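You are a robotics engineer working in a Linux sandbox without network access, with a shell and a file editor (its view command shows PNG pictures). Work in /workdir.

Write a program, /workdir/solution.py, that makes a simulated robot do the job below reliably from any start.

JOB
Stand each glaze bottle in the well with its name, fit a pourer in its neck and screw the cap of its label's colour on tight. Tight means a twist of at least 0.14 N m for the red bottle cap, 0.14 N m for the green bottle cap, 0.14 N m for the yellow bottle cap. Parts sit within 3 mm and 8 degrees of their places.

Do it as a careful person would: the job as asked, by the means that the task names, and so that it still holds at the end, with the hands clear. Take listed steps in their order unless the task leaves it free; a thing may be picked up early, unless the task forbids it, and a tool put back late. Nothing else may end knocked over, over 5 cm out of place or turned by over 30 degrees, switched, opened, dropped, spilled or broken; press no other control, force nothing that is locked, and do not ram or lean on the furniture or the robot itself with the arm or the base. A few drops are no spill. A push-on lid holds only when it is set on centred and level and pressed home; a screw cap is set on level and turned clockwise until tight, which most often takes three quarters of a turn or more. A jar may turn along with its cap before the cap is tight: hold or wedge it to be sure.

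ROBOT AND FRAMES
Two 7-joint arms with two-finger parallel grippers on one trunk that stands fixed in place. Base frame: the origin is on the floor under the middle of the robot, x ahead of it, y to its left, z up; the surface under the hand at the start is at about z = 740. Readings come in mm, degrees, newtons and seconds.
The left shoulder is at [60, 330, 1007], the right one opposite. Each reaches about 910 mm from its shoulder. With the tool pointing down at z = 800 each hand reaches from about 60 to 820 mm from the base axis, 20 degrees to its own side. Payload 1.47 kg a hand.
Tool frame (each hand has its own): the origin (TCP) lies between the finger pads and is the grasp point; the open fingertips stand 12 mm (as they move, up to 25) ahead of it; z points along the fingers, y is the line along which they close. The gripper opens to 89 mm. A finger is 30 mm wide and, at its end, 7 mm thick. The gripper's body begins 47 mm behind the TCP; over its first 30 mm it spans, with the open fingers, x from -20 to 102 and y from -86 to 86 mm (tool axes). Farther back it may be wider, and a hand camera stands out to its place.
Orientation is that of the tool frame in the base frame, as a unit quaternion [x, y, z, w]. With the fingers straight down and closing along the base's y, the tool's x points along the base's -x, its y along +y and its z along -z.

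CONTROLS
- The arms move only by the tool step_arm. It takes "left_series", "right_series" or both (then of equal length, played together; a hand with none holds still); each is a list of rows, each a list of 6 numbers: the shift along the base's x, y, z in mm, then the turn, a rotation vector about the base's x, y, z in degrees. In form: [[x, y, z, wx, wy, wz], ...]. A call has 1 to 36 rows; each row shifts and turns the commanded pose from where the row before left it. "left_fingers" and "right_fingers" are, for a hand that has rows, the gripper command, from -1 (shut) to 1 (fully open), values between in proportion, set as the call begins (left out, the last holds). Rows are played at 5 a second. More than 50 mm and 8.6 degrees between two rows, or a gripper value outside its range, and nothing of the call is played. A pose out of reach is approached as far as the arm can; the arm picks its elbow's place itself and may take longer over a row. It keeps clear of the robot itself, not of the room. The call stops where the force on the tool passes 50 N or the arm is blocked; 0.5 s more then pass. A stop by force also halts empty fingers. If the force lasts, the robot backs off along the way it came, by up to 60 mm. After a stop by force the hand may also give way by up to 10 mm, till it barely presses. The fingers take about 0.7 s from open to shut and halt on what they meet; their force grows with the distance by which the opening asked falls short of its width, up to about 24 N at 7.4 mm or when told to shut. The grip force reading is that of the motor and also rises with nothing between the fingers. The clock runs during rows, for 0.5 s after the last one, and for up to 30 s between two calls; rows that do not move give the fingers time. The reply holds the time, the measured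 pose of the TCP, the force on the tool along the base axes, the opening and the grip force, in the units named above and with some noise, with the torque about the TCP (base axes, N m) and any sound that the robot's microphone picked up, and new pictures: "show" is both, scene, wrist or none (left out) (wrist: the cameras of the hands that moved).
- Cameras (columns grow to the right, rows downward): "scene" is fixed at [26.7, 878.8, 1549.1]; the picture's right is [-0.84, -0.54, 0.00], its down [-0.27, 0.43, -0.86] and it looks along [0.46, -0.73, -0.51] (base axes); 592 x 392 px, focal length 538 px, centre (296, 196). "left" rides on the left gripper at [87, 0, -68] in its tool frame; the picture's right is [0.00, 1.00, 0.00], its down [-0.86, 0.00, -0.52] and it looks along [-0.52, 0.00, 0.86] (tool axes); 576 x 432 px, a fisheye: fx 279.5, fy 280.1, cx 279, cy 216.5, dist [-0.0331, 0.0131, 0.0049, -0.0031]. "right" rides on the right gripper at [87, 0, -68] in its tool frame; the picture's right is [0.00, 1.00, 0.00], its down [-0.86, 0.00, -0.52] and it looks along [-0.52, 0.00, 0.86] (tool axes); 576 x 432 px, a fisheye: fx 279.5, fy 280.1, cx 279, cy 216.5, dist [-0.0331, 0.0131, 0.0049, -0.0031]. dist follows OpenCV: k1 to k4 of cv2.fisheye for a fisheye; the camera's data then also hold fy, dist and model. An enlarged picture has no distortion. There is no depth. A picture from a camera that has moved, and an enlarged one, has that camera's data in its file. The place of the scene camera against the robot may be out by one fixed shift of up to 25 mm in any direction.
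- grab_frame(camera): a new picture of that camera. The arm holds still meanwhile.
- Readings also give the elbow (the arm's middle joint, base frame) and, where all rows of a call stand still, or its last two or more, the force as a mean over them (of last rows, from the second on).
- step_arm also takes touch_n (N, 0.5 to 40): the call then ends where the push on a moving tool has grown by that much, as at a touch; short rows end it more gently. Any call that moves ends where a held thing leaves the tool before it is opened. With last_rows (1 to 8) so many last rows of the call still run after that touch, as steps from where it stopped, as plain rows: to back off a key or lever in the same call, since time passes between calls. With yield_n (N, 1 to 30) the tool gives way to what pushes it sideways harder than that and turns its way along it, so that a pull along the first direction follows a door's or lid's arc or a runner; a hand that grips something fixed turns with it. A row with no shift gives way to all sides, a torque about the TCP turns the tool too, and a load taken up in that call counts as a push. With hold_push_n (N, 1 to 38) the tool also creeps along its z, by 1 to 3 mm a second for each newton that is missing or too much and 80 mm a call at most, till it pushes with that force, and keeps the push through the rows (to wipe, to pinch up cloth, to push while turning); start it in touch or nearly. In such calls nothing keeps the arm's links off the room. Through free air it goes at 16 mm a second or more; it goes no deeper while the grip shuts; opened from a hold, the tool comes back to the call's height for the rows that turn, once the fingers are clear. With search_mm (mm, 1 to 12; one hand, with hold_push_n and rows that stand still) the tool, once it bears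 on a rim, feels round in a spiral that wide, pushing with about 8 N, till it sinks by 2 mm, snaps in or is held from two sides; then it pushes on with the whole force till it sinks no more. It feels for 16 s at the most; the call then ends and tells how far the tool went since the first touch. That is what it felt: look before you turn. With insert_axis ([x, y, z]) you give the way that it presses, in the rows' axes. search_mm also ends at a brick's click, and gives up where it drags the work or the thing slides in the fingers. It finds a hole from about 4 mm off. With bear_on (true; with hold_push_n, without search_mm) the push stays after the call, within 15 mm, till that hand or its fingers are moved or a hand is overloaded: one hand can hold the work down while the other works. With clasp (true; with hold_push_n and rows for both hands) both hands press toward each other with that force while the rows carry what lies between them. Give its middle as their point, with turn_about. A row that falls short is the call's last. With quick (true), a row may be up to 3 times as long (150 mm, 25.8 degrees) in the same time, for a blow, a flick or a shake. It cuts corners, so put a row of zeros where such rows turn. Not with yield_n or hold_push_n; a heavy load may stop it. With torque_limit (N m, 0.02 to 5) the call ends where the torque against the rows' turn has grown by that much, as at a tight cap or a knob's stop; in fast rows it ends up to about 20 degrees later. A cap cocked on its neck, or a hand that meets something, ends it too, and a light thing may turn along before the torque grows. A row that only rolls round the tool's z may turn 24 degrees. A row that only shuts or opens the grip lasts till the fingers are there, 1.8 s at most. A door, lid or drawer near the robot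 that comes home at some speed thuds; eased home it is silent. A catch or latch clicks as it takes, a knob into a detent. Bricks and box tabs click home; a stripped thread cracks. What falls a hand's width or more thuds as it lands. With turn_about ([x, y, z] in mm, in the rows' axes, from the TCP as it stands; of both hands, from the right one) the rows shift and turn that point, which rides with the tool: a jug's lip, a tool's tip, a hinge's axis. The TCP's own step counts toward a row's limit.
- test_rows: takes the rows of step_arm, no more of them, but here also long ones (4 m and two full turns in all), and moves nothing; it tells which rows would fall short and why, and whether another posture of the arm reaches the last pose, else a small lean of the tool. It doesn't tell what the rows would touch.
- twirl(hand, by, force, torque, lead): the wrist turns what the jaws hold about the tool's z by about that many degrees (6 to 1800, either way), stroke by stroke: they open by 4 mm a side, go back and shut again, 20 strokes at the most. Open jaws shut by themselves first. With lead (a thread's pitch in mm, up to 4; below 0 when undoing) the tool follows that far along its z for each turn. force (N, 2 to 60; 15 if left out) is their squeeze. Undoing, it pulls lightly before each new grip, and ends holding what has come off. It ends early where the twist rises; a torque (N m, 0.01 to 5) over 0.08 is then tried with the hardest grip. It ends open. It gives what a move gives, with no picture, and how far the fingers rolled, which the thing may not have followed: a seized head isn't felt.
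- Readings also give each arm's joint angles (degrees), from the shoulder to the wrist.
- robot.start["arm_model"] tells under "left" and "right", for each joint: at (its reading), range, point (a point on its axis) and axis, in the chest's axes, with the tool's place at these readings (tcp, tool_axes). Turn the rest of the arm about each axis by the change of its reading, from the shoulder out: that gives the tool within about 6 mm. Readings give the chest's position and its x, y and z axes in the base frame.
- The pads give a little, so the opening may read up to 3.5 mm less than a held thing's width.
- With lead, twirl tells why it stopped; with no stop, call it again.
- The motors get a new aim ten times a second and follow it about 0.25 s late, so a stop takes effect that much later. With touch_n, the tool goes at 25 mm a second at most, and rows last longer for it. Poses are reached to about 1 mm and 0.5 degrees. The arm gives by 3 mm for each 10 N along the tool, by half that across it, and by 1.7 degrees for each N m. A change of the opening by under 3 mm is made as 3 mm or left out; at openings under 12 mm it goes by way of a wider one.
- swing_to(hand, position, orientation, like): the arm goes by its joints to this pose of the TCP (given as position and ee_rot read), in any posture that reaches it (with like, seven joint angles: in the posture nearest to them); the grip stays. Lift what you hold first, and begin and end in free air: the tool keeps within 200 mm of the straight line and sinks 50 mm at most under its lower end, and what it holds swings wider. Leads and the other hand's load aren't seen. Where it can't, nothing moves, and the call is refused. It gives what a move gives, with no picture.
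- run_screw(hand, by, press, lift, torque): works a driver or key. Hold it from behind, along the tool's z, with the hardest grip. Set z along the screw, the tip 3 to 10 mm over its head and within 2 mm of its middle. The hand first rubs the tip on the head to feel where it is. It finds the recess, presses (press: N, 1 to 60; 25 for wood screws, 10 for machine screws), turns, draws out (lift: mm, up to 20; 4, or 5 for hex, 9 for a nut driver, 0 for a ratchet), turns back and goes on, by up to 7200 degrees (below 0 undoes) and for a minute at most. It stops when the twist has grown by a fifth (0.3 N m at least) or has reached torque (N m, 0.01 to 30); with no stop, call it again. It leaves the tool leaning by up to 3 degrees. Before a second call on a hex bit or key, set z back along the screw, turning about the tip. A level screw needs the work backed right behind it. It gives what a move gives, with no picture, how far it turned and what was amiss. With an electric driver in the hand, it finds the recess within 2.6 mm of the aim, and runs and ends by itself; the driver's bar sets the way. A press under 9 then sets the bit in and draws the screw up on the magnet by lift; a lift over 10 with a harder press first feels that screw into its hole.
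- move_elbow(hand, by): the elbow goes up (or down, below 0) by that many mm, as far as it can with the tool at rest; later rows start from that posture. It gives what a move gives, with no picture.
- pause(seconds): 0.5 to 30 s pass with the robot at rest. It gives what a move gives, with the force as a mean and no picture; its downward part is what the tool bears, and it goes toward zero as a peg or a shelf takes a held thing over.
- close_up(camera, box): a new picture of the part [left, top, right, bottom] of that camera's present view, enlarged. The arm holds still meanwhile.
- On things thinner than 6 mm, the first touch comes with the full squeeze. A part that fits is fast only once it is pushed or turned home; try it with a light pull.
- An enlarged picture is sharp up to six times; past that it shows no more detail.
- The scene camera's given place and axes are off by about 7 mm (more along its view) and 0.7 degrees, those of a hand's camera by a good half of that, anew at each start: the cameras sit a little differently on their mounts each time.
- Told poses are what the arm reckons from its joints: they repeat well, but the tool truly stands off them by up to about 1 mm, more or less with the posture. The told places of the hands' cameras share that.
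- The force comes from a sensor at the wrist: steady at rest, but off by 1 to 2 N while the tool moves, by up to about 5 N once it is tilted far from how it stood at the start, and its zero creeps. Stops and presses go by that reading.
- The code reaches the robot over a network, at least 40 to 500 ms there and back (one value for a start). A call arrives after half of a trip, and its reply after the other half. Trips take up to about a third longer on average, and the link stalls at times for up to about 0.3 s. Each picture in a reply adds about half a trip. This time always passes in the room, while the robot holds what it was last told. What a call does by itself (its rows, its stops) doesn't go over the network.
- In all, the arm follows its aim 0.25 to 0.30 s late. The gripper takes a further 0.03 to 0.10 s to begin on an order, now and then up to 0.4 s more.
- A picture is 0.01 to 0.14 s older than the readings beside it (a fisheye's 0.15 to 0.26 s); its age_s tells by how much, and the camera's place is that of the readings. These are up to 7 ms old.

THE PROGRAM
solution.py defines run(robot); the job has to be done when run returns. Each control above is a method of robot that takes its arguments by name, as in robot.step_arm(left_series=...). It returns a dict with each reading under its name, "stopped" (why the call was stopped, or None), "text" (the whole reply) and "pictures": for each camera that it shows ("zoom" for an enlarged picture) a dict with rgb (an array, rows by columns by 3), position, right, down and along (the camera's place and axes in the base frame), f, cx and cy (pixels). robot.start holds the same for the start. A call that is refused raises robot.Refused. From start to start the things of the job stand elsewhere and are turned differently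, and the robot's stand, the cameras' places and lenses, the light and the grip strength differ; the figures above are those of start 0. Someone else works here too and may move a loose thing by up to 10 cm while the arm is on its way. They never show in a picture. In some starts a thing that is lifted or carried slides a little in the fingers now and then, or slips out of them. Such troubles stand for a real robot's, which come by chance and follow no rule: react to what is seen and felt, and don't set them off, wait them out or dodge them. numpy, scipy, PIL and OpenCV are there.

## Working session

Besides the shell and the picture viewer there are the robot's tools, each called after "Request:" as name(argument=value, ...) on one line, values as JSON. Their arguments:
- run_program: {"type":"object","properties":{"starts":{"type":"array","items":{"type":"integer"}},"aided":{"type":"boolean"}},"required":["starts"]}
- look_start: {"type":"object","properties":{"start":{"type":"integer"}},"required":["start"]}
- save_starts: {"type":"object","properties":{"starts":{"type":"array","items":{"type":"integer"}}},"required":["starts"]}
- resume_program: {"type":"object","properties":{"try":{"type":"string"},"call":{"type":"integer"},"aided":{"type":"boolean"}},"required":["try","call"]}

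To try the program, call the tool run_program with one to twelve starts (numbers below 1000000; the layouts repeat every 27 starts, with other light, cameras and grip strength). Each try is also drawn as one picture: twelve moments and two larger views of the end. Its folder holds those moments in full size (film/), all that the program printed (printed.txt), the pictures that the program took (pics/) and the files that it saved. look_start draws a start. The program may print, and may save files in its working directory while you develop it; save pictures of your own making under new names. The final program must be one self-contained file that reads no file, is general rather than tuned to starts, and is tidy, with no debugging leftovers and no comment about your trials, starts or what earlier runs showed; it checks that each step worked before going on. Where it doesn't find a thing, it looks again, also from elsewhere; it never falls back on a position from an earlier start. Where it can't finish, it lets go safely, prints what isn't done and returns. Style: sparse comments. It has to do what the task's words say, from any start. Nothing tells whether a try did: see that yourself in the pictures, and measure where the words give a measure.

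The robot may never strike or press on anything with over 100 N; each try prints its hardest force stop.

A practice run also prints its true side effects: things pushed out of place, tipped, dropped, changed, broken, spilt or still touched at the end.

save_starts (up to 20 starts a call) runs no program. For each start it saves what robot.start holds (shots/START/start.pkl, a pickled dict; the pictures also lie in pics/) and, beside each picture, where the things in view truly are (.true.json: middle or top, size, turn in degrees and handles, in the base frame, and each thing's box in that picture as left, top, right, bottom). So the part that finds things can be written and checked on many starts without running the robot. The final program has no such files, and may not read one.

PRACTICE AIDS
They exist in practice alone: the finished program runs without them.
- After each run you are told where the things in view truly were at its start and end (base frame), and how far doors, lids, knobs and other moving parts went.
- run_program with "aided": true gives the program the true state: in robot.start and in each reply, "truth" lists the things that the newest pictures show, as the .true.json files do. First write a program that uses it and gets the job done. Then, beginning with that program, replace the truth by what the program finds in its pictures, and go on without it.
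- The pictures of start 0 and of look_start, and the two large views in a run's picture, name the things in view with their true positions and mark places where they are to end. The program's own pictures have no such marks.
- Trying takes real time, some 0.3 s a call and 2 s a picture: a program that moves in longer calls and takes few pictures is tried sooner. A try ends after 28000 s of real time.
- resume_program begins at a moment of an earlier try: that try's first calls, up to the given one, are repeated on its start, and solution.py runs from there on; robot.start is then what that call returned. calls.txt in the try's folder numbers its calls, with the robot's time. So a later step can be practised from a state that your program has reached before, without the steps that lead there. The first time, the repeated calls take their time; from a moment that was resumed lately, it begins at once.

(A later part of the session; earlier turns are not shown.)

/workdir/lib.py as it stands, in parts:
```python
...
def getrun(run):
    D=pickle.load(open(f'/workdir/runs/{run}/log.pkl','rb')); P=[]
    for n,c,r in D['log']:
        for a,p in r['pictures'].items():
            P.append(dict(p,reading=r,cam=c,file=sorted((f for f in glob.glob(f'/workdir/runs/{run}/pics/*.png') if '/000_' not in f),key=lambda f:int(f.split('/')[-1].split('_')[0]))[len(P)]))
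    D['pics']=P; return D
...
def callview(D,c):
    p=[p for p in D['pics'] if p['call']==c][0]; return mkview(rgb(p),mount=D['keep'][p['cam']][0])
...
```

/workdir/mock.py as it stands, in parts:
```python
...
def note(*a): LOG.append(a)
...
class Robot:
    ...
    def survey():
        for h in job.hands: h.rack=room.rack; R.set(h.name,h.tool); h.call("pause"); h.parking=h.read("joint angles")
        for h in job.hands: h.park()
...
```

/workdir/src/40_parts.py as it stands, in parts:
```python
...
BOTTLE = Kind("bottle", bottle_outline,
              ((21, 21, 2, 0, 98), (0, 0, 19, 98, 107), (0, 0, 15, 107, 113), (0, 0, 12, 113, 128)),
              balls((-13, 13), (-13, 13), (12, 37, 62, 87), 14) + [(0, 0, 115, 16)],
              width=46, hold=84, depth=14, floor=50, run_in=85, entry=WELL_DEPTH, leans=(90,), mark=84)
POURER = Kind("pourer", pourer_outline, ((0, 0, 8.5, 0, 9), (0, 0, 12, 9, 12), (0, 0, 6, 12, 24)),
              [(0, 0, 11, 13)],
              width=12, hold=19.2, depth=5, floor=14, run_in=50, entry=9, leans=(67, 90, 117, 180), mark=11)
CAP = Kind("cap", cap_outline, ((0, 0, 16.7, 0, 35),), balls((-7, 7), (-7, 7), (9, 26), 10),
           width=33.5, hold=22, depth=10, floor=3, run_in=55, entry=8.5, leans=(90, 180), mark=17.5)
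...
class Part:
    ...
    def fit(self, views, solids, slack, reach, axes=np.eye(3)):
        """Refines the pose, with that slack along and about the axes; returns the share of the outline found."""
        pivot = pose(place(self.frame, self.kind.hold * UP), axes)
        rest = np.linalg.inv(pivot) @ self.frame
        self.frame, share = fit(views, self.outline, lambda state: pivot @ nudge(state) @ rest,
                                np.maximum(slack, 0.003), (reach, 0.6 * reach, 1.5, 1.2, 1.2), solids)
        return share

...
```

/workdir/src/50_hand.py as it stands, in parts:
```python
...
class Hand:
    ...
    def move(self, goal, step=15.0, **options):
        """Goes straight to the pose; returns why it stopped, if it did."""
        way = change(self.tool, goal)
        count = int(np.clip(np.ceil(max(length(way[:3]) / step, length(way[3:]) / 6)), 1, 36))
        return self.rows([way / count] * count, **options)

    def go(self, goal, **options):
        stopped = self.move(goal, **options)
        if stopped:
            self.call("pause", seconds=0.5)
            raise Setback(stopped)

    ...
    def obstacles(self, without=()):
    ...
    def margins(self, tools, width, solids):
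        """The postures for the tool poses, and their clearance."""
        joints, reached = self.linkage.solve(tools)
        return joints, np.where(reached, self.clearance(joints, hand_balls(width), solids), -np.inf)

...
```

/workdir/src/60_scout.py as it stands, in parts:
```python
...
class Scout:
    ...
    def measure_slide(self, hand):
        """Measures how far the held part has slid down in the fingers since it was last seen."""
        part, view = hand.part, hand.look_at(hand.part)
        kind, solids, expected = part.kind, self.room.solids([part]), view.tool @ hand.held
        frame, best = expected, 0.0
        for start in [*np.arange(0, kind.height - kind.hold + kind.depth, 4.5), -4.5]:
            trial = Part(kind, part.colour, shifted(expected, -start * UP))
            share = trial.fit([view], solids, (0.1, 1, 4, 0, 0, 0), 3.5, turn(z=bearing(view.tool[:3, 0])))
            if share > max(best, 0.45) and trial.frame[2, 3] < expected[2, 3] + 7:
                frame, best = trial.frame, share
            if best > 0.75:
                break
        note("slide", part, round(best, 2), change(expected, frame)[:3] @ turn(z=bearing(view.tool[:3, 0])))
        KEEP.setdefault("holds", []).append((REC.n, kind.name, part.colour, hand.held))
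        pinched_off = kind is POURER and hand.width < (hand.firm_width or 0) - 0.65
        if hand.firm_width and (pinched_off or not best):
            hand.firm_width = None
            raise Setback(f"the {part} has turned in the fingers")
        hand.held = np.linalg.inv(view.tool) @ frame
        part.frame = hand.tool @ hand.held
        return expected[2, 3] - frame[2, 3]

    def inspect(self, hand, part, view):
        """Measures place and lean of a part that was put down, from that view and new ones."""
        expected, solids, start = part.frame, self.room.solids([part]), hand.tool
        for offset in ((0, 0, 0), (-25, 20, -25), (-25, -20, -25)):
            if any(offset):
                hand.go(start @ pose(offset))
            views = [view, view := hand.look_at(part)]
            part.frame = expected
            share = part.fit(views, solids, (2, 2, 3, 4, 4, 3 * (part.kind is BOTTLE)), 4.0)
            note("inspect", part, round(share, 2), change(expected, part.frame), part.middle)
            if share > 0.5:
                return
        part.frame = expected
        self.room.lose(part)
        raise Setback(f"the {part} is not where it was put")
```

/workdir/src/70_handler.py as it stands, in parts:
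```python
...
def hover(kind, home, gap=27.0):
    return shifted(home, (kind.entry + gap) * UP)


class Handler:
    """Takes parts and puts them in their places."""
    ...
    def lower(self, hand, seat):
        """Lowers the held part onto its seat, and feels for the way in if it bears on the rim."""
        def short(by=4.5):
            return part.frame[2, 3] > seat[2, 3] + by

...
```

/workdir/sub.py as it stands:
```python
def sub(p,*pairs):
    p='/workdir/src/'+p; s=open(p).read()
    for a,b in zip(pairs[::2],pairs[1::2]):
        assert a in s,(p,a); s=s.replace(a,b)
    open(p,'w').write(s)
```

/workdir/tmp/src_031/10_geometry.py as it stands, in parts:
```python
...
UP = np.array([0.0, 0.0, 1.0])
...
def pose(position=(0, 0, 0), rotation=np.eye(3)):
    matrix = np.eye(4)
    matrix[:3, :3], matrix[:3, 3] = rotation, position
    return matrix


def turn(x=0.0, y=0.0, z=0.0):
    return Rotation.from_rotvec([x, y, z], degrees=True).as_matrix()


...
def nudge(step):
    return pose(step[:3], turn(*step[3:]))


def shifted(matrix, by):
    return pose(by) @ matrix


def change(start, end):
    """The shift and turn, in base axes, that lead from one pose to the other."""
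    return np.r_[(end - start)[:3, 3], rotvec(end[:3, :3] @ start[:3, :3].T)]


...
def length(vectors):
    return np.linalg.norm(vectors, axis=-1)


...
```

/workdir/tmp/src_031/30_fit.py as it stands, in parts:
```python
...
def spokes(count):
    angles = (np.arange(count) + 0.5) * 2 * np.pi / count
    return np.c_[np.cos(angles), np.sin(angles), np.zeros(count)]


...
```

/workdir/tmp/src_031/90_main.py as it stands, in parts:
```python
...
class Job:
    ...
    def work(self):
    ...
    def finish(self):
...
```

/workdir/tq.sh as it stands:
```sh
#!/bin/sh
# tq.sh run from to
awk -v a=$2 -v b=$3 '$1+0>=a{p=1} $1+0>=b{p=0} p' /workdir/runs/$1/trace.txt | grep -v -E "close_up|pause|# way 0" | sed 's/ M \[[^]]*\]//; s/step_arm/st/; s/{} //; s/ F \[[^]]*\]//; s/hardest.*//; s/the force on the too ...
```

```bash
cd /workdir && cp -r src tmp/src_033 && cat > tmp/p.py <<'E'
from sub import sub
sub('60_scout.py','''        pinched_off = kind is POURER and hand.width < (hand.firm_width or 0) - 0.65
        if hand.firm_width and (pinched_off or not best):
''','''        narrowed = kind is POURER and hand.width < (hand.firm_width or 0) - 0.5
        if hand.firm_width and best < (0.75 if narrowed else 0.45):
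''','''            part.frame = expected
            share = part.fit(views, solids, (2, 2, 3, 4, 4, 3 * (part.kind is BOTTLE)), 4.0)
            note("inspect", part, round(share, 2), change(expected, part.frame), part.middle)
            if share > 0.5:
                return
        part.frame = expected
''','''            best = 0.5
            for cock in (np.zeros(3), *(16 * spokes(8))):
                trial = Part(part.kind, part.colour, expected @ nudge(np.r_[0, 0, 0, cock]))
                share = trial.fit(views, solids, (2, 2, 3, 4, 4, 3 * (part.kind is BOTTLE)), 4.0) - 0.1 * cock.any()
                if share > best:
                    part.frame, best = trial.frame, share
                if best > 0.7:
                    break
            note("inspect", part, round(best, 2), change(expected, part.frame), part.middle)
            if best > 0.5:
                return
''')
sub('70_handler.py','def short(by=4.5):','def short(by=2.5):')
E
PYTHONPATH=. python3 tmp/p.py; grep -n "def nudge" -A6 src/10_geometry.py; cat > t41.py <<'E'
from lib import *
D=getrun('033_start343'); views=[callview(D,c) for c in (294,297)]
exp=pose((626.3,-244.9,752+122.5))
for cock in (np.zeros(3), *(16 * spokes(8))):
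    t=Part(CAP,'yellow',exp@nudge(np.r_[0,0,0,cock])); s=t.fit(views,[],(2,2,3,4,4,0),4.0)
    print(cock,round(s,2),change(exp,t.frame),t.middle)
E
python3 t41.py; tail -30 runs/033_start343/printed.txt
```

```text
38:def nudge(step):
39-    return pose(step[:3], turn(*step[3:]))
40-
41-
42-def shifted(matrix, by):
43-    return pose(by) @ matrix
44-
[0. 0. 0.] 0.49 [-0.11 -1.67 -1.17  4.04  2.11  0.  ] [ 626.83 -247.8   890.77]
[14.78  6.12  0.  ] 0.91 [-0.87  0.41  0.41 25.72  9.07  0.21] [ 628.11 -252.04  890.47]
[ 6.12 14.78  0.  ] 0.82 [-1.1   0.55 -0.21 22.68  9.83  2.42] [ 628.25 -251.    890.19]
[-6.12 14.78  0.  ] 0.53 [-1.74 -0.72 -2.01  4.23 13.02  1.25] [ 628.52 -246.86  889.49]
[-14.78   6.12   0.  ] 0.36 [ -0.93  -1.67  -1.55 -10.53   7.38   0.39] [ 627.59 -243.37  890.01]
[-14.78  -6.12   0.  ] 0.28 [  0.18  -2.29   1.66 -16.7   -5.94   0.13] [ 624.69 -242.17  892.83]
[ -6.12 -14.78   0.  ] 0.38 [  1.83  -3.23  -0.37  -4.85 -14.79  -0.17] [ 623.67 -246.66  890.99]
[  6.12 -14.78   0.  ] 0.41 [  2.03  -0.88  -0.69   9.46 -20.41  -0.13] [ 622.25 -248.59  889.98]
[14.78 -6.12  0.  ] 0.48 [-0.08 -0.06 -0.67 15.37 -0.23 -0.8 ] [ 626.12 -249.6   890.7 ]
chilli: the yellow cap does not sit right
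cherry: the red cap is not where it was
chilli: the yellow cap is not where it was
chilli: no yellow cap is in sight
chilli: no yellow cap is in sight
chilli: no yellow cap is in sight
chilli: no yellow cap is in sight
chilli: no yellow cap is in sight
chilli: no yellow cap is in sight
Not done for the chilli bottle: screw its cap on.
```

```bash
cd /workdir && sed -i 's/(16 \* spokes(8))/(20 * spokes(8))/' src/60_scout.py && cat exp.sh build.sh tmp/e3.py; cat tmp/e4.py | head -40
```

```text
#!/bin/sh
cd /workdir; cat src/*.py $1 dev.py > solution.py; python3 -m py_compile solution.py
#!/bin/sh
cd /workdir
if [ "$1" = final ]; then cat src/*.py | grep -v -E '^\s*(note\(|KEEP)' > solution.py; else cat src/*.py dev.py > solution.py; fi
python3 -m py_compile solution.py


def run(robot):
    """Lets parts fall at random moments of the carry."""
    job=Job(robot); job.survey()
    rng=np.random.default_rng(int(robot.start['left_position'][0]*10)+SEED)
    picks={k:rng.integers(3) for k in (BOTTLE,POURER,CAP)}; count=dict.fromkeys(picks,-1)
    carry=Handler.carry
    def dropping(self,hand,seat,planned,without=()):
        k=hand.part.kind
        if seat[2,3]>748:
            count[k]+=1
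            if count[k]==picks[k] and rng.random()<(0.6 if k is BOTTLE else 1):
                stops=planned[1]; hand.go(stops[0]); hand.go(stops[1]); share=max(0,rng.uniform(-0.4,0.8))
                hand.go(between(stops[1],stops[2],share))
                print('drop',hand.part,hand.part.frame[:3,3].round(),REC.n); note('DROP')
                hand.grip(hand.width+12); hand.grip(0)
        return carry(self,hand,seat,planned,without)
    Handler.carry=dropping
    job.work(); job.finish()
SEED=2


def run(robot):
    """Lets one part of each kind fall onto the rack."""
    job=Job(robot); job.survey()
    rng=np.random.default_rng(int(robot.start['left_position'][0]*10)+1)
    picks={BOTTLE:0,POURER:rng.integers(3),CAP:rng.integers(3)}; count=dict.fromkeys(picks,-1)
    carry=Handler.carry
    def dropping(self,hand,seat,planned,without=()):
        k=hand.part.kind
        if seat[2,3]>748:
            count[k]+=1
            if count[k]==picks[k]:
                where=(rng.uniform(-10,10),rng.choice((-40,40)),12) if k is BOTTLE else (rng.choice((-36,36)),rng.choice((-40,40)),8)
                spot=self.room.rack@pose(where,turn(z=rng.uniform(0,90)))
                try:
                    spin=carry(self,hand,shifted(spot,45*UP*(k is not BOTTLE)),None)
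                    if hand.line_margin(hand.joints,[hand.tool,spot@spin@np.linalg.inv(hand.held)],hand_balls(hand.width+12),hand.obstacles([hand.part]))<-12: raise Setback('no room')
                    hand.go(spot@spin@np.linalg.inv(hand.held),touch_n=5)
                except Setback as e:
                    print('no drop',e)
                    if not hand.part: raise
                else:
                    print('drop',hand.part,hand.part.frame[:3,3].round(),REC.n); note('DROP')
                    hand.grip(hand.width+12); hand.go(hand.tool@pose(-(60+k.run_in)*UP)); hand.grip(0)
        return carry(self,hand,seat,planned,without)
    Handler.carry=dropping
    job.work(); job.finish()
```

```bash
cd /workdir && cat > tmp/e5.py <<'E'


def run(robot):
    """Lets pourers and caps go while they are cocked."""
    job=Job(robot); job.survey()
    rng=np.random.default_rng(int(robot.start['left_position'][0]*10)+1)
    done=set(); lower=Handler.lower
    def cocking(self,hand,seat):
        k=hand.part.kind; key=(k,round((seat[1,3]-self.room.rack[1,3])/80))
        if k is BOTTLE or key in done or (k is POURER and key[1]==0): return lower(self,hand,seat)
        done.add(key)
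        axis=turn(z=rng.uniform(0,360))[:,0]*rng.uniform(14,24)
        goal=shifted(seat@nudge(np.r_[0,0,0,axis]),4*UP)@np.linalg.inv(hand.held)
        if hand.margins([goal],hand.width+14,hand.obstacles([hand.part]+[p for p in self.room.parts if length((p.middle-seat[:3,3])[:2])<10]))[1][0]<3: return lower(self,hand,seat)
        hand.go(hover(k,seat@np.linalg.inv(hand.held)),touch_n=10)
        hand.go(shifted(goal,25*UP),touch_n=10)
        hand.move(goal,step=2.5,touch_n=4)
        print('cock',hand.part,change(seat,hand.part.frame).round(),REC.n); note('COCK')
    Handler.lower=cocking
    job.work(); job.finish()
E
./exp.sh tmp/e5.py
```

```text
(no output)
```

Request:
run_program(starts=[0,1,4,7,19,22], aided=true)

```text
start 0: the program ran to its end; ended at 809 s after 435 calls; force stops 0; side effects: none; picture: runs/034_start0/film.png
truly, at the start (base frame, mm): cherry glaze bottle middle [606.0, 185.0, 804.0], turned -16.0 degrees; white pourer middle [699.0, -72.0, 752.0], turned -61.0 degrees; apple glaze bottle middle [419.0, -77.0, 804.0], turned 162.0 degrees; white pourer middle [712.0, -209.0, 752.0], turned -163.0 degrees; chilli glaze bottle middle [712.0, -137.0, 804.0], turned -55.0 degrees; white pourer middle [525.0, -323.0, 752.0], turned 59.0 degrees; red bottle cap middle [636.0, -312.0, 757.0], turned -153.0 degrees; green bottle cap middle [785.0, -327.0, 757.0], turned 59.0 degrees; yellow bottle cap middle [624.0, -162.0, 757.0], turned 22.0 degrees
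truly, at the end (base frame, mm): cherry glaze bottle middle [525.0, 15.0, 816.0], turned -88.0 degrees; white pourer middle [525.0, -65.0, 883.0], turned -45.0 degrees; apple glaze bottle middle [525.0, -65.0, 816.0], turned 91.0 degrees; white pourer middle [525.0, 16.0, 883.0], turned -133.0 degrees; chilli glaze bottle middle [525.0, -145.0, 816.0], turned -89.0 degrees; white pourer middle [525.0, -145.0, 883.0], turned 11.0 degrees; red bottle cap middle [525.0, 15.0, 883.0], turned 4.0 degrees; green bottle cap middle [525.0, -65.0, 883.0], turned -171.0 degrees; yellow bottle cap middle [525.0, -145.0, 883.0], turned 3.0 degrees; ripe cherry middle [533.0, 388.0, 754.0], turned -115.0 degrees; ripe cherry middle [533.0, 441.0, 754.0], turned 178.0 degrees; ripe cherry middle [587.0, 390.0, 754.0], turned 44.0 degrees; ripe cherry middle [534.0, 493.0, 754.0], turned 111.0 degrees; shallow cherry dish middle [560.0, 440.0, 746.0], turned -90.0 degrees; ripe cherry middle [587.0, 439.0, 754.0], turned -23.0 degrees; ripe cherry middle [585.0, 490.0, 754.0], turned -90.0 degrees
cock white pourer [-1. -0.  6. -7. 22. -0.] 186
cock white pourer [  1.  -1.   3. -14.  -6.  -0.] 247
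cock yellow cap [ 1.  0.  3. -6. 15.  0.] 276
cock green cap [ -0.   1.   4.  12. -11.  -0.] 328
cock red cap [ -0.   0.   4.   6. -19.  -0.] 381
cherry: the red cap does not sit right

start 1: the program ran to its end; ended at 857 s after 443 calls; force stops 0; side effects: none; picture: runs/034_start1/film.png
truly, at the start (base frame, mm): cherry glaze bottle middle [400.0, 39.0, 804.0], turned -38.0 degrees; white pourer middle [469.0, -361.0, 752.0], turned 20.0 degrees; apple glaze bottle middle [664.0, 18.0, 804.0], turned 105.0 degrees; white pourer middle [698.0, -164.0, 752.0], turned -43.0 degrees; chilli glaze bottle middle [561.0, 83.0, 804.0], turned 103.0 degrees; white pourer middle [618.0, -351.0, 752.0], turned -141.0 degrees; red bottle cap middle [685.0, -385.0, 757.0], turned 109.0 degrees; green bottle cap middle [543.0, -492.0, 757.0], turned -155.0 degrees; yellow bottle cap middle [612.0, -407.0, 757.0], turned -27.0 degrees; ripe cherry middle [533.0, 288.0, 754.0], turned -115.0 degrees; ripe cherry middle [587.0, 289.0, 754.0], turned 44.0 degrees; brass thumb nut middle [673.0, 252.0, 759.0], turned -90.0 degrees; ripe cherry middle [533.0, 340.0, 754.0], turned 178.0 degrees; coil spring middle [725.0, 252.0, 777.0], turned -90.0 degrees; shallow cherry dish middle [560.0, 340.0, 746.0], turned -90.0 degrees; ripe cherry middle [587.0, 339.0, 754.0], turned -23.0 degrees
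truly, at the end (base frame, mm): cherry glaze bottle middle [525.0, -85.0, 816.0], turned -88.0 degrees; white pourer middle [525.0, -245.0, 883.0], turned 40.0 degrees; apple glaze bottle middle [525.0, -166.0, 816.0], turned 0.0 degrees; chilli glaze bottle middle [525.0, -244.0, 816.0], turned 91.0 degrees; white pourer middle [524.0, -85.0, 883.0], turned -45.0 degrees; red bottle cap middle [525.0, -85.0, 883.0], turned -106.0 degrees; green bottle cap middle [525.0, -166.0, 883.0], turned -73.0 degrees; yellow bottle cap middle [525.0, -244.0, 883.0], turned 124.0 degrees; ripe cherry middle [533.0, 288.0, 754.0], turned -115.0 degrees; ripe cherry middle [533.0, 340.0, 754.0], turned 178.0 degrees; ripe cherry middle [534.0, 393.0, 754.0], turned 111.0 degrees; shallow cherry dish middle [560.0, 340.0, 746.0], turned -90.0 degrees; ripe cherry middle [587.0, 289.0, 754.0], turned 44.0 degrees; ripe cherry middle [587.0, 339.0, 754.0], turned -23.0 degrees; ripe cherry middle [586.0, 390.0, 754.0], turned -90.0 degrees; brass thumb nut middle [673.0, 304.0, 759.0], turned -90.0 degrees
cock white pourer [  1.  -0.   4.  -0. -14.  -0.] 190
cock white pourer [ 0. -0.  4. -7. 12.  0.] 257
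cock yellow cap [ -0.   1.   4. -21.  -1.   0.] 284
chilli: the yellow cap does not sit right
cock green cap [ 0. -0. 13. -1. 19.  0.] 316
cock red cap [  0.  -0.   4. -15.   8.   0.] 365

start 4: the program ran to its end; ended at 879 s after 442 calls; force stops 0; side effects: none; picture: runs/034_start4/film.png
truly, at the start (base frame, mm): cherry glaze bottle middle [740.0, 162.0, 804.0], turned 137.0 degrees; white pourer middle [782.0, -242.0, 752.0], turned 13.0 degrees; apple glaze bottle middle [719.0, 33.0, 804.0], turned -128.0 degrees; white pourer middle [421.0, -155.0, 752.0], turned 74.0 degrees; chilli glaze bottle middle [711.0, -77.0, 804.0], turned -114.0 degrees; white pourer middle [638.0, -179.0, 752.0], turned -118.0 degrees; red bottle cap middle [719.0, -182.0, 757.0], turned 57.0 degrees; green bottle cap middle [844.0, -394.0, 757.0], turned 34.0 degrees; yellow bottle cap middle [492.0, -304.0, 757.0], turned 56.0 degrees; ripe cherry middle [583.0, 388.0, 754.0], turned -115.0 degrees; ripe cherry middle [637.0, 390.0, 754.0], turned 44.0 degrees; ripe cherry middle [583.0, 441.0, 754.0], turned 178.0 degrees; brass thumb nut middle [723.0, 352.0, 759.0], turned -90.0 degrees; shallow cherry dish middle [610.0, 440.0, 746.0], turned -90.0 degrees; ripe cherry middle [637.0, 439.0, 754.0], turned -23.0 degrees
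truly, at the end (base frame, mm): cherry glaze bottle middle [575.0, 15.0, 816.0], turned 91.0 degrees; white pourer middle [575.0, 15.0, 883.0], turned 41.0 degrees; apple glaze bottle middle [575.0, -64.0, 816.0], turned -180.0 degrees; white pourer middle [575.0, -64.0, 883.0], turned 103.0 degrees; chilli glaze bottle middle [574.0, -144.0, 816.0], turned -90.0 degrees; red bottle cap middle [575.0, 15.0, 883.0], turned 126.0 degrees; green bottle cap middle [575.0, -64.0, 883.0], turned -101.0 degrees; yellow bottle cap middle [574.0, -144.0, 883.0], turned -31.0 degrees; ripe cherry middle [583.0, 388.0, 754.0], turned -115.0 degrees; ripe cherry middle [583.0, 441.0, 754.0], turned 178.0 degrees; ripe cherry middle [637.0, 390.0, 754.0], turned 44.0 degrees; ripe cherry middle [584.0, 493.0, 754.0], turned 111.0 degrees; shallow cherry dish middle [610.0, 440.0, 746.0], turned -90.0 degrees; ripe cherry middle [637.0, 439.0, 754.0], turned -23.0 degrees
cock white pourer [ -0.   1.   4. -21.  -0.   0.] 186
cock white pourer [ 0. -0. 10.  1. 22.  0.] 245
cock yellow cap [ -0.   0.   4. -15. -10.   0.] 277
chilli: the yellow cap does not sit right
cock red cap [  1.   1.   5. -18.  -1.  -0.] 360

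start 7: the program ran to its end; ended at 915 s after 478 calls; force stops 0; side effects: none; picture: runs/034_start7/film.png
truly, at the start (base frame, mm): cherry glaze bottle middle [575.0, 153.0, 804.0], turned 5.0 degrees; white pourer middle [719.0, -156.0, 752.0], turned 107.0 degrees; apple glaze bottle middle [690.0, 78.0, 804.0], turned 141.0 degrees; white pourer middle [455.0, -169.0, 752.0], turned -142.0 degrees; chilli glaze bottle middle [786.0, 31.0, 804.0], turned 164.0 degrees; white pourer middle [784.0, -247.0, 752.0], turned -152.0 degrees; red bottle cap middle [661.0, -277.0, 757.0], turned -179.0 degrees; green bottle cap middle [572.0, -342.0, 757.0], turned -108.0 degrees; yellow bottle cap middle [703.0, -82.0, 757.0], turned -40.0 degrees; ripe cherry middle [583.0, 388.0, 754.0], turned -115.0 degrees; ripe cherry middle [637.0, 390.0, 754.0], turned 44.0 degrees; ripe cherry middle [583.0, 441.0, 754.0], turned 178.0 degrees; shallow cherry dish middle [610.0, 440.0, 746.0], turned -90.0 degrees; ripe cherry middle [637.0, 439.0, 754.0], turned -23.0 degrees; brass thumb nut middle [723.0, 352.0, 759.0], turned -90.0 degrees
truly, at the end (base frame, mm): cherry glaze bottle middle [575.0, 15.0, 816.0], turned -89.0 degrees; white pourer middle [575.0, -64.0, 883.0], turned 122.0 degrees; apple glaze bottle middle [575.0, -64.0, 816.0], turned 90.0 degrees; white pourer middle [575.0, -145.0, 883.0], turned -169.0 degrees; chilli glaze bottle middle [575.0, -145.0, 816.0], turned -179.0 degrees; white pourer middle [574.0, 15.0, 883.0], turned -115.0 degrees; red bottle cap middle [575.0, 15.0, 883.0], turned 103.0 degrees; green bottle cap middle [575.0, -64.0, 883.0], turned -118.0 degrees; yellow bottle cap middle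 [575.0, -145.0, 883.0], turned 70.0 degrees; ripe cherry middle [583.0, 388.0, 754.0], turned -115.0 degrees; ripe cherry middle [583.0, 441.0, 754.0], turned 178.0 degrees; ripe cherry middle [637.0, 390.0, 754.0], turned 44.0 degrees; ripe cherry middle [584.0, 493.0, 754.0], turned 111.0 degrees; shallow cherry dish middle [610.0, 440.0, 746.0], turned -90.0 degrees; ripe cherry middle [637.0, 439.0, 754.0], turned -23.0 degrees
cock white pourer [  1.  -0.   4. -14.  13.   0.] 197
cock white pourer [-0.  0.  4. -7. 19.  0.] 262
cock yellow cap [ -0.   0.   3. -12.  18.   0.] 291
chilli: the yellow cap does not sit right
cock green cap [ 0. -0.  4. 14. -2. -0.] 320
cock red cap [-0. -0.  4. 16. 13.  0.] 370
cherry: the red cap does not sit right

start 19: the program ran to its end; ended at 814 s after 426 calls; force stops 0; side effects: none; picture: runs/034_start19/film.png
truly, at the start (base frame, mm): cherry glaze bottle middle [799.0, -34.0, 804.0], turned -89.0 degrees; white pourer middle [526.0, -174.0, 752.0], turned -132.0 degrees; apple glaze bottle middle [601.0, 157.0, 804.0], turned 138.0 degrees; white pourer middle [494.0, -407.0, 752.0], turned -137.0 degrees; chilli glaze bottle middle [669.0, 45.0, 804.0], turned -91.0 degrees; white pourer middle [870.0, -498.0, 752.0], turned -86.0 degrees; red bottle cap middle [729.0, -117.0, 757.0], turned -36.0 degrees; green bottle cap middle [762.0, -234.0, 757.0], turned 98.0 degrees; yellow bottle cap middle [762.0, -472.0, 757.0], turned 94.0 degrees
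truly, at the end (base frame, mm): cherry glaze bottle middle [625.0, -84.0, 816.0], turned -179.0 degrees; white pourer middle [625.0, -245.0, 883.0], turned 170.0 degrees; apple glaze bottle middle [625.0, -165.0, 816.0], turned 0.0 degrees; white pourer middle [625.0, -165.0, 883.0], turned -105.0 degrees; chilli glaze bottle middle [625.0, -245.0, 816.0], turned -90.0 degrees; white pourer middle [625.0, -84.0, 883.0], turned -114.0 degrees; red bottle cap middle [625.0, -84.0, 883.0], turned 24.0 degrees; green bottle cap middle [625.0, -165.0, 883.0], turned -119.0 degrees; yellow bottle cap middle [625.0, -245.0, 883.0], turned 7.0 degrees; ripe cherry middle [633.0, 288.0, 754.0], turned -115.0 degrees; ripe cherry middle [633.0, 341.0, 754.0], turned 178.0 degrees; ripe cherry middle [634.0, 393.0, 754.0], turned 111.0 degrees
cock white pourer [ -0.   1.   5. -20.   2.  -0.] 189
cock white pourer [ 0.  0.  3. 15.  6. -0.] 246
cock yellow cap [ -1.  -1.   4. -21.  -8.  -0.] 273
chilli: the yellow cap does not sit right
cock green cap [ -0.  -0.   4.  10. -14.   0.] 303
cock red cap [-0. -1.  4. 15. -2. -0.] 350

start 22: the program ran to its end; ended at 757 s after 419 calls; force stops 0; side effects: none; picture: runs/034_start22/film.png
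truly, at the start (base frame, mm): cherry glaze bottle middle [563.0, -74.0, 804.0], turned -71.0 degrees; white pourer middle [586.0, -277.0, 752.0], turned 1.0 degrees; apple glaze bottle middle [727.0, -354.0, 804.0], turned -179.0 degrees; white pourer middle [806.0, -155.0, 752.0], turned 62.0 degrees; chilli glaze bottle middle [720.0, 147.0, 804.0], turned -16.0 degrees; white pourer middle [769.0, -296.0, 752.0], turned 54.0 degrees; red bottle cap middle [570.0, -368.0, 757.0], turned -118.0 degrees; green bottle cap middle [850.0, -375.0, 757.0], turned -35.0 degrees; yellow bottle cap middle [639.0, -467.0, 757.0], turned -10.0 degrees
truly, at the end (base frame, mm): cherry glaze bottle middle [675.0, -85.0, 816.0], turned 2.0 degrees; white pourer middle [675.0, -245.0, 883.0], turned 28.0 degrees; apple glaze bottle middle [675.0, -165.0, 816.0], turned -88.0 degrees; white pourer middle [675.0, -165.0, 883.0], turned 64.0 degrees; chilli glaze bottle middle [675.0, -245.0, 816.0], turned -180.0 degrees; white pourer middle [675.0, -84.0, 883.0], turned 71.0 degrees; red bottle cap middle [675.0, -85.0, 883.0], turned -129.0 degrees; green bottle cap middle [675.0, -165.0, 883.0], turned -103.0 degrees; yellow bottle cap middle [780.0, -579.0, 757.0], turned -89.0 degrees
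cock white pourer [-0.  1.  5. 18. 14. -0.] 184
cock yellow cap [-19. -45.  41.   0.   0.  85.] 274
chilli: the yellow cap is not where it was put
cock red cap [  0.  -1.   5.  -1. -15.   0.] 394
chilli: no hand can take the yellow cap to its place
chilli: no hand can take the yellow cap to its place
chilli: no hand can take the yellow cap to its place
chilli: no hand can take the yellow cap to its place
chilli: no hand can take the yellow cap to its place
chilli: no hand can take the yellow cap to its place
chilli: no hand can take the yellow cap to its place
Not done for the chilli bottle: screw its cap on.
```

```bash
cd /workdir && ./tq.sh 034_start22 270 278; grep -E "confirm yellow cap|bench" runs/034_start22/trace.txt; for s in 0 1 4 7 19; do grep -A14 "SETBACK.*sit right" runs/034_start$s/trace.txt | grep -E "# (grasp|STEP)" | head -3;  grep -B1 "SETBACK.*sit right" runs/034_start$s/trace.txt | grep inspect; done
```

```text
 # slide yellow cap 0.73 [0.01 0.02 0.02]
 # locate yellow pourer 0.93 [ 675.06 -245.24 871.21] [ 0.13 -0.5 0. ]
272 st r {'touch_n': 10} 389.5 [662.3, -289.7, 952.4] w 33.3 q [7, 61, -10, 24, 5, 115, -10] 
273 st r {'touch_n': 10} 390.4 [662.4, -289.2, 952.9] w 33.3 q [7, 61, -10, 24, 6, 115, -10] 
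274 st r {'touch_n': 4} 391.7 [661.2, -289.1, 951.3] w 33.3 q [7, 61, -8, 24, 4, 115, -8] 
 # COCK
275 st r {'right_fingers': 0.0674157303370786} 393.0 [661.0, -289.0, 951.3] w 47.3 q [7, 61, -8, 24, 4, 115, -8] heard: thud
   # bench 0.83 [ 673.57 -171.17  791.63] 424.0
   # bench 0.72 [ 675.33 -167.31  788.64] 424.0
   # confirm yellow cap [ 641.06 -467.96  758.64] 0 lean 0 0.98
   # confirm yellow cap [ 642.03 -287.36  756.75] 7 lean 90 0.27
   # confirm yellow cap [ 780.53 -579.17  756.93] -180 lean 92 0.97
   # confirm yellow cap [ 706.63 -304.85  756.64] 174 lean 90 0.24
   # confirm yellow cap [ 642.89 -287.91  756.71] -152 lean 90 0.08
   # confirm yellow cap [ 780.61 -579.98  756.68] 1 lean 87 1.0
   # STEP screw its cap on red
   # grasp red cap [525.48  14.37] right 2 11 tilt 20 open 55.5
   # inspect red cap 0.82 [  1.35  -0.41  -0.65   5.87 -21.86  -0.53] [518.97  12.65 889.66]
   # STEP screw its cap on green
   # grasp green cap [ 541.65 -490.77] right 18 16 tilt 30 open 55.5
   # inspect yellow cap 0.89 [  1.24  -0.43   0.15 -22.91  -4.23  -2.24] [ 524.   -240.19  890.47]
   # STEP screw its cap on green
   # grasp green cap [ 844.5  -394.36] right 21 18 tilt 30 open 55.5
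   # inspect yellow cap 0.93 [  0.46  -0.35   0.3  -17.8  -13.    -0.  ] [ 571.47 -139.6   891.26]
   # STEP screw its cap on green
   # grasp green cap [ 572.3  -342.38] right 7 6 tilt 10 open 55.5
   # STEP screw its cap on yellow
   # inspect yellow cap 0.81 [ -0.34  -0.54   0.18 -13.5   17.81  -2.74] [ 580.68 -141.19  890.67]
   # inspect red cap 0.57 [-0.8   0.66 -3.24  0.14  3.51  0.  ] [575.    15.26 888.74]
   # STEP screw its cap on green
   # grasp green cap [ 761.29 -232.37] right 1 1 tilt 0 open 55.5
   # inspect yellow cap 0.85 [ -0.49  -1.01   0.4  -22.61 -11.16  -2.43] [ 622.04 -238.9   890.9 ]
```

```bash
cd /workdir && awk '$1+0>=250{p=1} $1+0>=276{p=0} p' runs/034_start22/trace.txt | grep -v -E "close_up|pause" | cut -c1-420
```

```text
250 step_arm r {} 358.3 [675.8, -84.8, 951.5] F [0.1, 0.2, 0.2] M [-0.02, 0.02, 0.01] w 26.0 q [26, 43, -8, 59, 6, 79, 4] 
   # inspect white pourer 0.91 [ 0.84 -0.12 -0.37  0.05 -0.52  0.  ] [676.31 -84.39 882.77]
   # STEP screw its cap on yellow
   # grasp yellow cap [ 641.06 -467.96] right 12 13 tilt 20 open 55.5
   # way 3 2
253 swing_to r {} 363.9 [331.6, -203.8, 900.5] F [0.2, 0.1, 0.2] M [0.0, 0.03, 0.0] w 26.0 q [38, -30, -13, 156, -8, 54, 6] 
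254 swing_to r {} 366.6 [658.0, -451.1, 828.4] F [0.0, 0.0, 0.9] M [0.04, -0.03, 0.01] w 26.0 q [3, 47, -14, 72, -6, 74, -50] 
255 step_arm r {'right_fingers': 0.247191011235955} 368.1 [657.8, -451.0, 828.2] F [0.0, 0.0, 0.7] M [0.03, -0.02, 0.01] w 55.2 q [3, 47, -14, 72, -6, 74, -50] 
   # locate yellow cap 1.0 [ 640.02 -466.34  740.52] [-1.04  1.62 -0.  ]
258 step_arm r {'touch_n': 6} 371.3 [650.8, -456.0, 805.1] F [0.1, 0.0, 0.7] M [0.03, -0.01, 0.01] w 55.2 q [3, 47, -14, 76, -6, 71, -50] 
   # locate yellow cap 1.0 [ 639.9  -466.49  740.26] [-0.12 -0.15  0.  ]
261 step_arm r {'touch_n': 6} 374.7 [643.2, -463.2, 776.2] F [-0.1, 0.0, 0.9] M [0.04, -0.03, 0.02] w 55.2 q [2, 48, -14, 79, -6, 66, -50] 
   # locate yellow cap 0.93 [ 639.99 -466.46  740.33] [0.09 0.04 0.  ]
264 step_arm r {'right_fingers': -1.0} 377.8 [643.2, -463.1, 776.3] F [-0.1, 0.1, 0.8] M [0.02, -0.03, 0.02] w 33.3 q [2, 48, -14, 79, -6, 66, -50] 
265 step_arm r {} 379.5 [643.2, -462.8, 835.5] F [-0.1, -0.1, 0.2] M [0.03, -0.02, 0.0] w 33.3 q [2, 44, -14, 77, -7, 73, -51] 
   # slide yellow cap 0.73 [0.01 0.09 0.08]
268 step_arm r {} 384.4 [656.1, -317.7, 959.2] F [0.0, 0.2, 0.6] M [0.02, 0.0, 0.0] w 33.3 q [13, 32, -7, 75, -15, 81, -65] 
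   # slide yellow cap 0.73 [0.01 0.02 0.02]
   # locate yellow pourer 0.93 [ 675.06 -245.24  871.21] [ 0.13 -0.5   0.  ]
272 step_arm r {'touch_n': 10} 389.5 [662.3, -289.7, 952.4] F [-0.2, -0.1, 0.3] M [0.03, -0.04, 0.01] w 33.3 q [7, 61, -10, 24, 5, 115, -10] 
273 step_arm r {'touch_n': 10} 390.4 [662.4, -289.2, 952.9] F [-0.2, -0.2, 0.2] M [0.04, -0.04, 0.01] w 33.3 q [7, 61, -10, 24, 6, 115, -10] 
274 step_arm r {'touch_n': 4} 391.7 [661.2, -289.1, 951.3] F [-0.3, 0.0, 0.4] M [0.01, -0.06, 0.01] w 33.3 q [7, 61, -8, 24, 4, 115, -8] 
   # COCK
275 step_arm r {'right_fingers': 0.0674157303370786} 393.0 [661.0, -289.0, 951.3] F [-0.3, -0.1, 0.4] M [0.02, -0.06, 0.01] w 47.3 q [7, 61, -8, 24, 4, 115, -8] heard: thud
```

```bash
cd /workdir && sed -n 1,238p src/10_geometry.py; grep -n -E "^(268|272|273) " runs/034_start22/calls.txt | cut -c1-500
```

```text
"""Stand the glaze bottles in their wells, fit the pourers and screw the caps on."""
import itertools
from contextlib import suppress
from dataclasses import dataclass, field

import cv2
import numpy as np
from scipy import ndimage
from scipy.spatial.transform import Rotation

# Lengths in mm, angles in degrees; a pose is a 4 x 4 matrix in the base frame.
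TABLE, OPEN = 740.0, 89.0
UP = np.array([0.0, 0.0, 1.0])
COLOURS = ("red", "green", "yellow")
FLAVOUR = {"red": "cherry", "green": "apple", "yellow": "chilli"}
RACK_HALF, RACK_HEIGHT = (50.0, 125.0), 46.0
WELL_HALF, WELL_DEPTH, WELL_PLACES = 23.6, 34.0, (80.0, 0.0, -80.0)
LEAFLET_HALF = 210.0
THREAD_PITCH = 3.0


# ---------------------------------------------------------------- geometry

def pose(position=(0, 0, 0), rotation=np.eye(3)):
    matrix = np.eye(4)
    matrix[:3, :3], matrix[:3, 3] = rotation, position
    return matrix


def turn(x=0.0, y=0.0, z=0.0):
    return Rotation.from_rotvec([x, y, z], degrees=True).as_matrix()


def rotvec(rotation):
    return Rotation.from_matrix(rotation).as_rotvec(degrees=True)


def nudge(step):
    return pose(step[:3], turn(*step[3:]))


def shifted(matrix, by):
    return pose(by) @ matrix


def change(start, end):
    """The shift and turn, in base axes, that lead from one pose to the other."""
    return np.r_[(end - start)[:3, 3], rotvec(end[:3, :3] @ start[:3, :3].T)]


def between(start, end, share):
    step = share * change(start, end)
    return pose(start[:3, 3] + step[:3], turn(*step[3:]) @ start[:3, :3])


def place(matrix, points):
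    return np.asarray(points) @ matrix[:3, :3].T + matrix[:3, 3]


def local(matrix, points):
    return (np.asarray(points) - matrix[:3, 3]) @ matrix[:3, :3]


def length(vectors):
    return np.linalg.norm(vectors, axis=-1)


def unit(vectors):
    return vectors / (length(vectors)[..., None] + 1e-12)


def wrap(angle, period=360.0):
    return (angle + period / 2) % period - period / 2


def bearing(vector):
    return np.degrees(np.arctan2(vector[..., 1], vector[..., 0]))


def lean(matrix):
    return np.degrees(np.arccos(np.clip(matrix[2, 2], -1, 1)))


def levelled(matrix, height):
    return pose((*matrix[:2, 3], height), turn(z=bearing(matrix[:3, 0])))


def pointing(heading, tilt=0.0):
    """Fingers down, camera toward the heading, fingertips then swung that way by the tilt."""
    return turn(z=heading) @ turn(x=180) @ turn(y=tilt)


def from_above(tools):
    """Which tool poses point downward and close along a level line."""
    return (tools[:, 2, 2] < -0.47) & (np.abs(tools[:, 2, 1]) < 0.2)


@dataclass
class Solid:
    """A prism on its frame's z axis: a rectangle of half sizes x, y, widened by a radius."""
    frame: np.ndarray
    x: float
    y: float
    radius: float
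    bottom: float
    top: float

    def distance(self, points):
        p = local(self.frame, points)
        side = self._outside(np.abs(p[..., 0]) - self.x, np.abs(p[..., 1]) - self.y) - self.radius
        return self._outside(side, np.maximum(self.bottom - p[..., 2], p[..., 2] - self.top))

    @staticmethod
    def _outside(a, b):
        return np.hypot(np.maximum(a, 0), np.maximum(b, 0)) + np.minimum(np.maximum(a, b), 0)


def distance(solids, points):
    nearest = np.full(np.shape(points)[:-1], 1e3)
    for solid in solids:
        nearest = np.minimum(nearest, solid.distance(points))
    return nearest


def in_sight(points, eye, solids):
    steps = np.minimum(np.geomspace(3, 300, 48), length(eye - points)[:, None])
    return distance(solids, points[:, None] + unit(eye - points)[:, None] * steps[..., None]).min(1) > -0.4


def balls(xs, ys, zs, radius):
    return [(*centre, radius) for centre in itertools.product(xs, ys, zs)]


def fingertip(width):
    """How far the fingertips stand ahead of the TCP at this opening."""
    return np.sqrt(55.0 ** 2 - (width / 2 - 9) ** 2) - 30.0


def hand_balls(width):
    """The gripper and wrist as balls (x, y, z, radius) in the tool frame."""
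    a, tip = width / 2, fingertip(width)
    both = np.array([-1.0, 1.0])
    return np.array(
        balls((-12, -6, 0, 6, 12), both * (a + 3.5), tip - np.array([3.5, 10, 19, 29, 39]), 3.7)
        + balls((-4, 4), both * (a + 9), tip - np.array([15, 25, 35]), 6)
        + balls((-8, 8), both * (a + 11), [tip - 47], 8)
        + balls((-7, 7), both * (a + 20), [tip - 55], 8)
        + balls((-7, 7), both * (a + 29), [tip - 63], 8)
        + balls([0], both * (48 + 0.36 * width), [-41 - 0.32 * width], 9)
        + balls([0], both * (48 + 0.2 * width), [-58 - 0.25 * width], 9)
        + balls((-8, 15), (-37, -12, 12, 37), [-65], 17)
        + balls((-10, 13), (-32, -11, 11, 32), [-90], 22)
        + balls((-13, 13), (-27, 0, 27), (-115, -140), 25)
        + balls([-47], (-9, 9), (-95, -113), 16)
        + balls([0], both * 46, [-170], 12)
        + balls([0], [0], (-172, -205, -245, -280), 44)
        + [(90, 0, -86, 22), (60, 0, -110, 12)])


class Linkage:
    """Kinematics and rough shape of one arm."""

    def __init__(self, start, name):
        model = start["arm_model"][name]
        chest = pose(start["chest position"], np.transpose(start["chest axes"]))
        self.rest = np.array(model["at"])
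        self.limits = np.array(model["range"]) + (6, -6)
        self.points = place(chest, model["point"])
        self.axes = unit(np.array(model["axis"]) @ chest[:3, :3].T)
        self.tool = chest @ pose(model["tcp"], turn(*rotvec(np.transpose(model["tool_axes"]))))
        self.shoulder = self.points[0]
        self.sense = np.sign(self.axes[0, 2])
        self.swivel = -15.0 if name == "right" else 0.0   # leans the elbow away from the wall

    def chain(self, joints):
        """Points and axes of all joints, and the tool pose, for rows of joint angles."""
        frame = np.tile(np.eye(4), (len(joints), 1, 1))
        points, axes = [], []
        for point, axis, angle in zip(self.points, self.axes, (joints - self.rest).T):
            points.append(frame[:, :3, :3] @ point + frame[:, :3, 3])
            axes.append(frame[:, :3, :3] @ axis)
            step = np.tile(np.eye(4), (len(joints), 1, 1))
            step[:, :3, :3] = Rotation.from_rotvec(np.outer(angle, axis), degrees=True).as_matrix()
            step[:, :3, 3] = point - step[:, :3, :3] @ point
            frame = frame @ step
        return np.stack(points, 1), np.stack(axes, 1), frame @ self.tool

    def misses(self, joints, goals):
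        """What is left of the way to the tool poses, how each joint changes that, and which are reached."""
        points, axes, tool = self.chain(joints)
        twist = np.cross(tool[:, :3, :3], goals[:, :3, :3], axis=1).sum(2) / 2
        miss = np.c_[(goals - tool)[:, :3, 3] / 5, np.degrees(twist)]
        sweep = np.cross(axes, tool[:, None, :3, 3] - points) * np.pi / 180 / 5
        stretch = length(points[:, 4] - self.shoulder)
        return miss, np.concatenate([sweep, axes], 2), (length(miss) < 0.2) & (stretch < 642) & (stretch > 230)

    def advance(self, joints, goals, pull=np.zeros(7)):
        """The joint angles one step nearer to the tool poses and, by the pull, to the favoured posture."""
        miss, jacobian, _ = self.misses(joints, goals)
        normal = jacobian @ jacobian.transpose(0, 2, 1) + np.diag(pull + 0.004)
        drive = (jacobian @ miss[..., None])[..., 0] + pull * (np.eye(7)[2] * self.swivel - joints)
        step = np.linalg.solve(normal, drive[..., None])[..., 0]
        step *= 25 / np.maximum(np.abs(step).max(1, keepdims=True), 25)
        return np.clip(joints + step, *self.limits.T)

    def solve(self, goals):
        """Elbow-up joint angles for the tool poses, and which of them are reached."""
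        goals = np.asarray(goals)
        azimuth = bearing(goals[:, :3, 3] - 200 * goals[:, :3, 2] - self.shoulder)
        joints = np.tile([0.0, 15.0, self.swivel, 105.0, 0.0, 55.0, 0.0], (len(goals), 1))
        joints[:, 0] = self.sense * azimuth - 0.7 * self.swivel
        joints[:, 6] = self.sense * wrap(azimuth - bearing(goals[:, :3, 1]) - 90)
        for count in range(23):
            joints = self.advance(joints, goals, np.array([0, 0, 1, 0, 0.1, 0, 0]) * 0.05 * 0.64 ** count)
        return joints, self.misses(joints, goals)[2]

    def follow(self, joints, goals):
        """The same for one pose after the other, as rows are played: with the least change of the joints."""
        path = [joints[None]]
        for goal in goals:
            path.append(self.advance(self.advance(path[-1], goal[None]), goal[None]))
        path = np.concatenate(path[1:])
        return path, self.misses(path, np.asarray(goals))[2]

    def shape(self, joints, hand):
        """Centres of the arm's and the hand's balls for rows of joint angles, and their radii."""
        points, axes, tool = self.chain(joints)
        shoulder, elbow, wrist = points[:, 0], points[:, 3], points[:, 4]
        forearm = axes[:, 4] * np.sum((elbow - wrist) * axes[:, 4], 1, keepdims=True)
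        inner, outer, flank = self.sense * axes[:, 1], -self.sense * axes[:, 3], self.sense * axes[:, 5]
        arm = [(shoulder + 80 * inner, 54), (elbow, 54), (elbow + 80 * outer, 50),
               (wrist + 0.92 * forearm + 10 * outer, 56), (wrist + 0.76 * forearm, 48),
               (wrist + 0.6 * forearm, 46), (wrist + 0.45 * forearm - 20 * flank, 44),
               (wrist + 0.3 * forearm - 60 * flank, 40), (wrist + 0.15 * forearm - 75 * flank, 42),
               (wrist - 72 * flank, 48), (wrist, 48), (wrist + 45 * flank, 48)]
        held = hand[:, :3] @ tool[:, :3, :3].transpose(0, 2, 1) + tool[:, None, :3, 3]
        centres = np.concatenate([np.stack([centre for centre, _ in arm], 1), held], 1)
        return centres, np.r_[[radius for _, radius in arm], hand[:, 3]]
268:268 384.4 s step_arm
272:272 389.5 s step_arm
273:273 390.4 s step_arm
```

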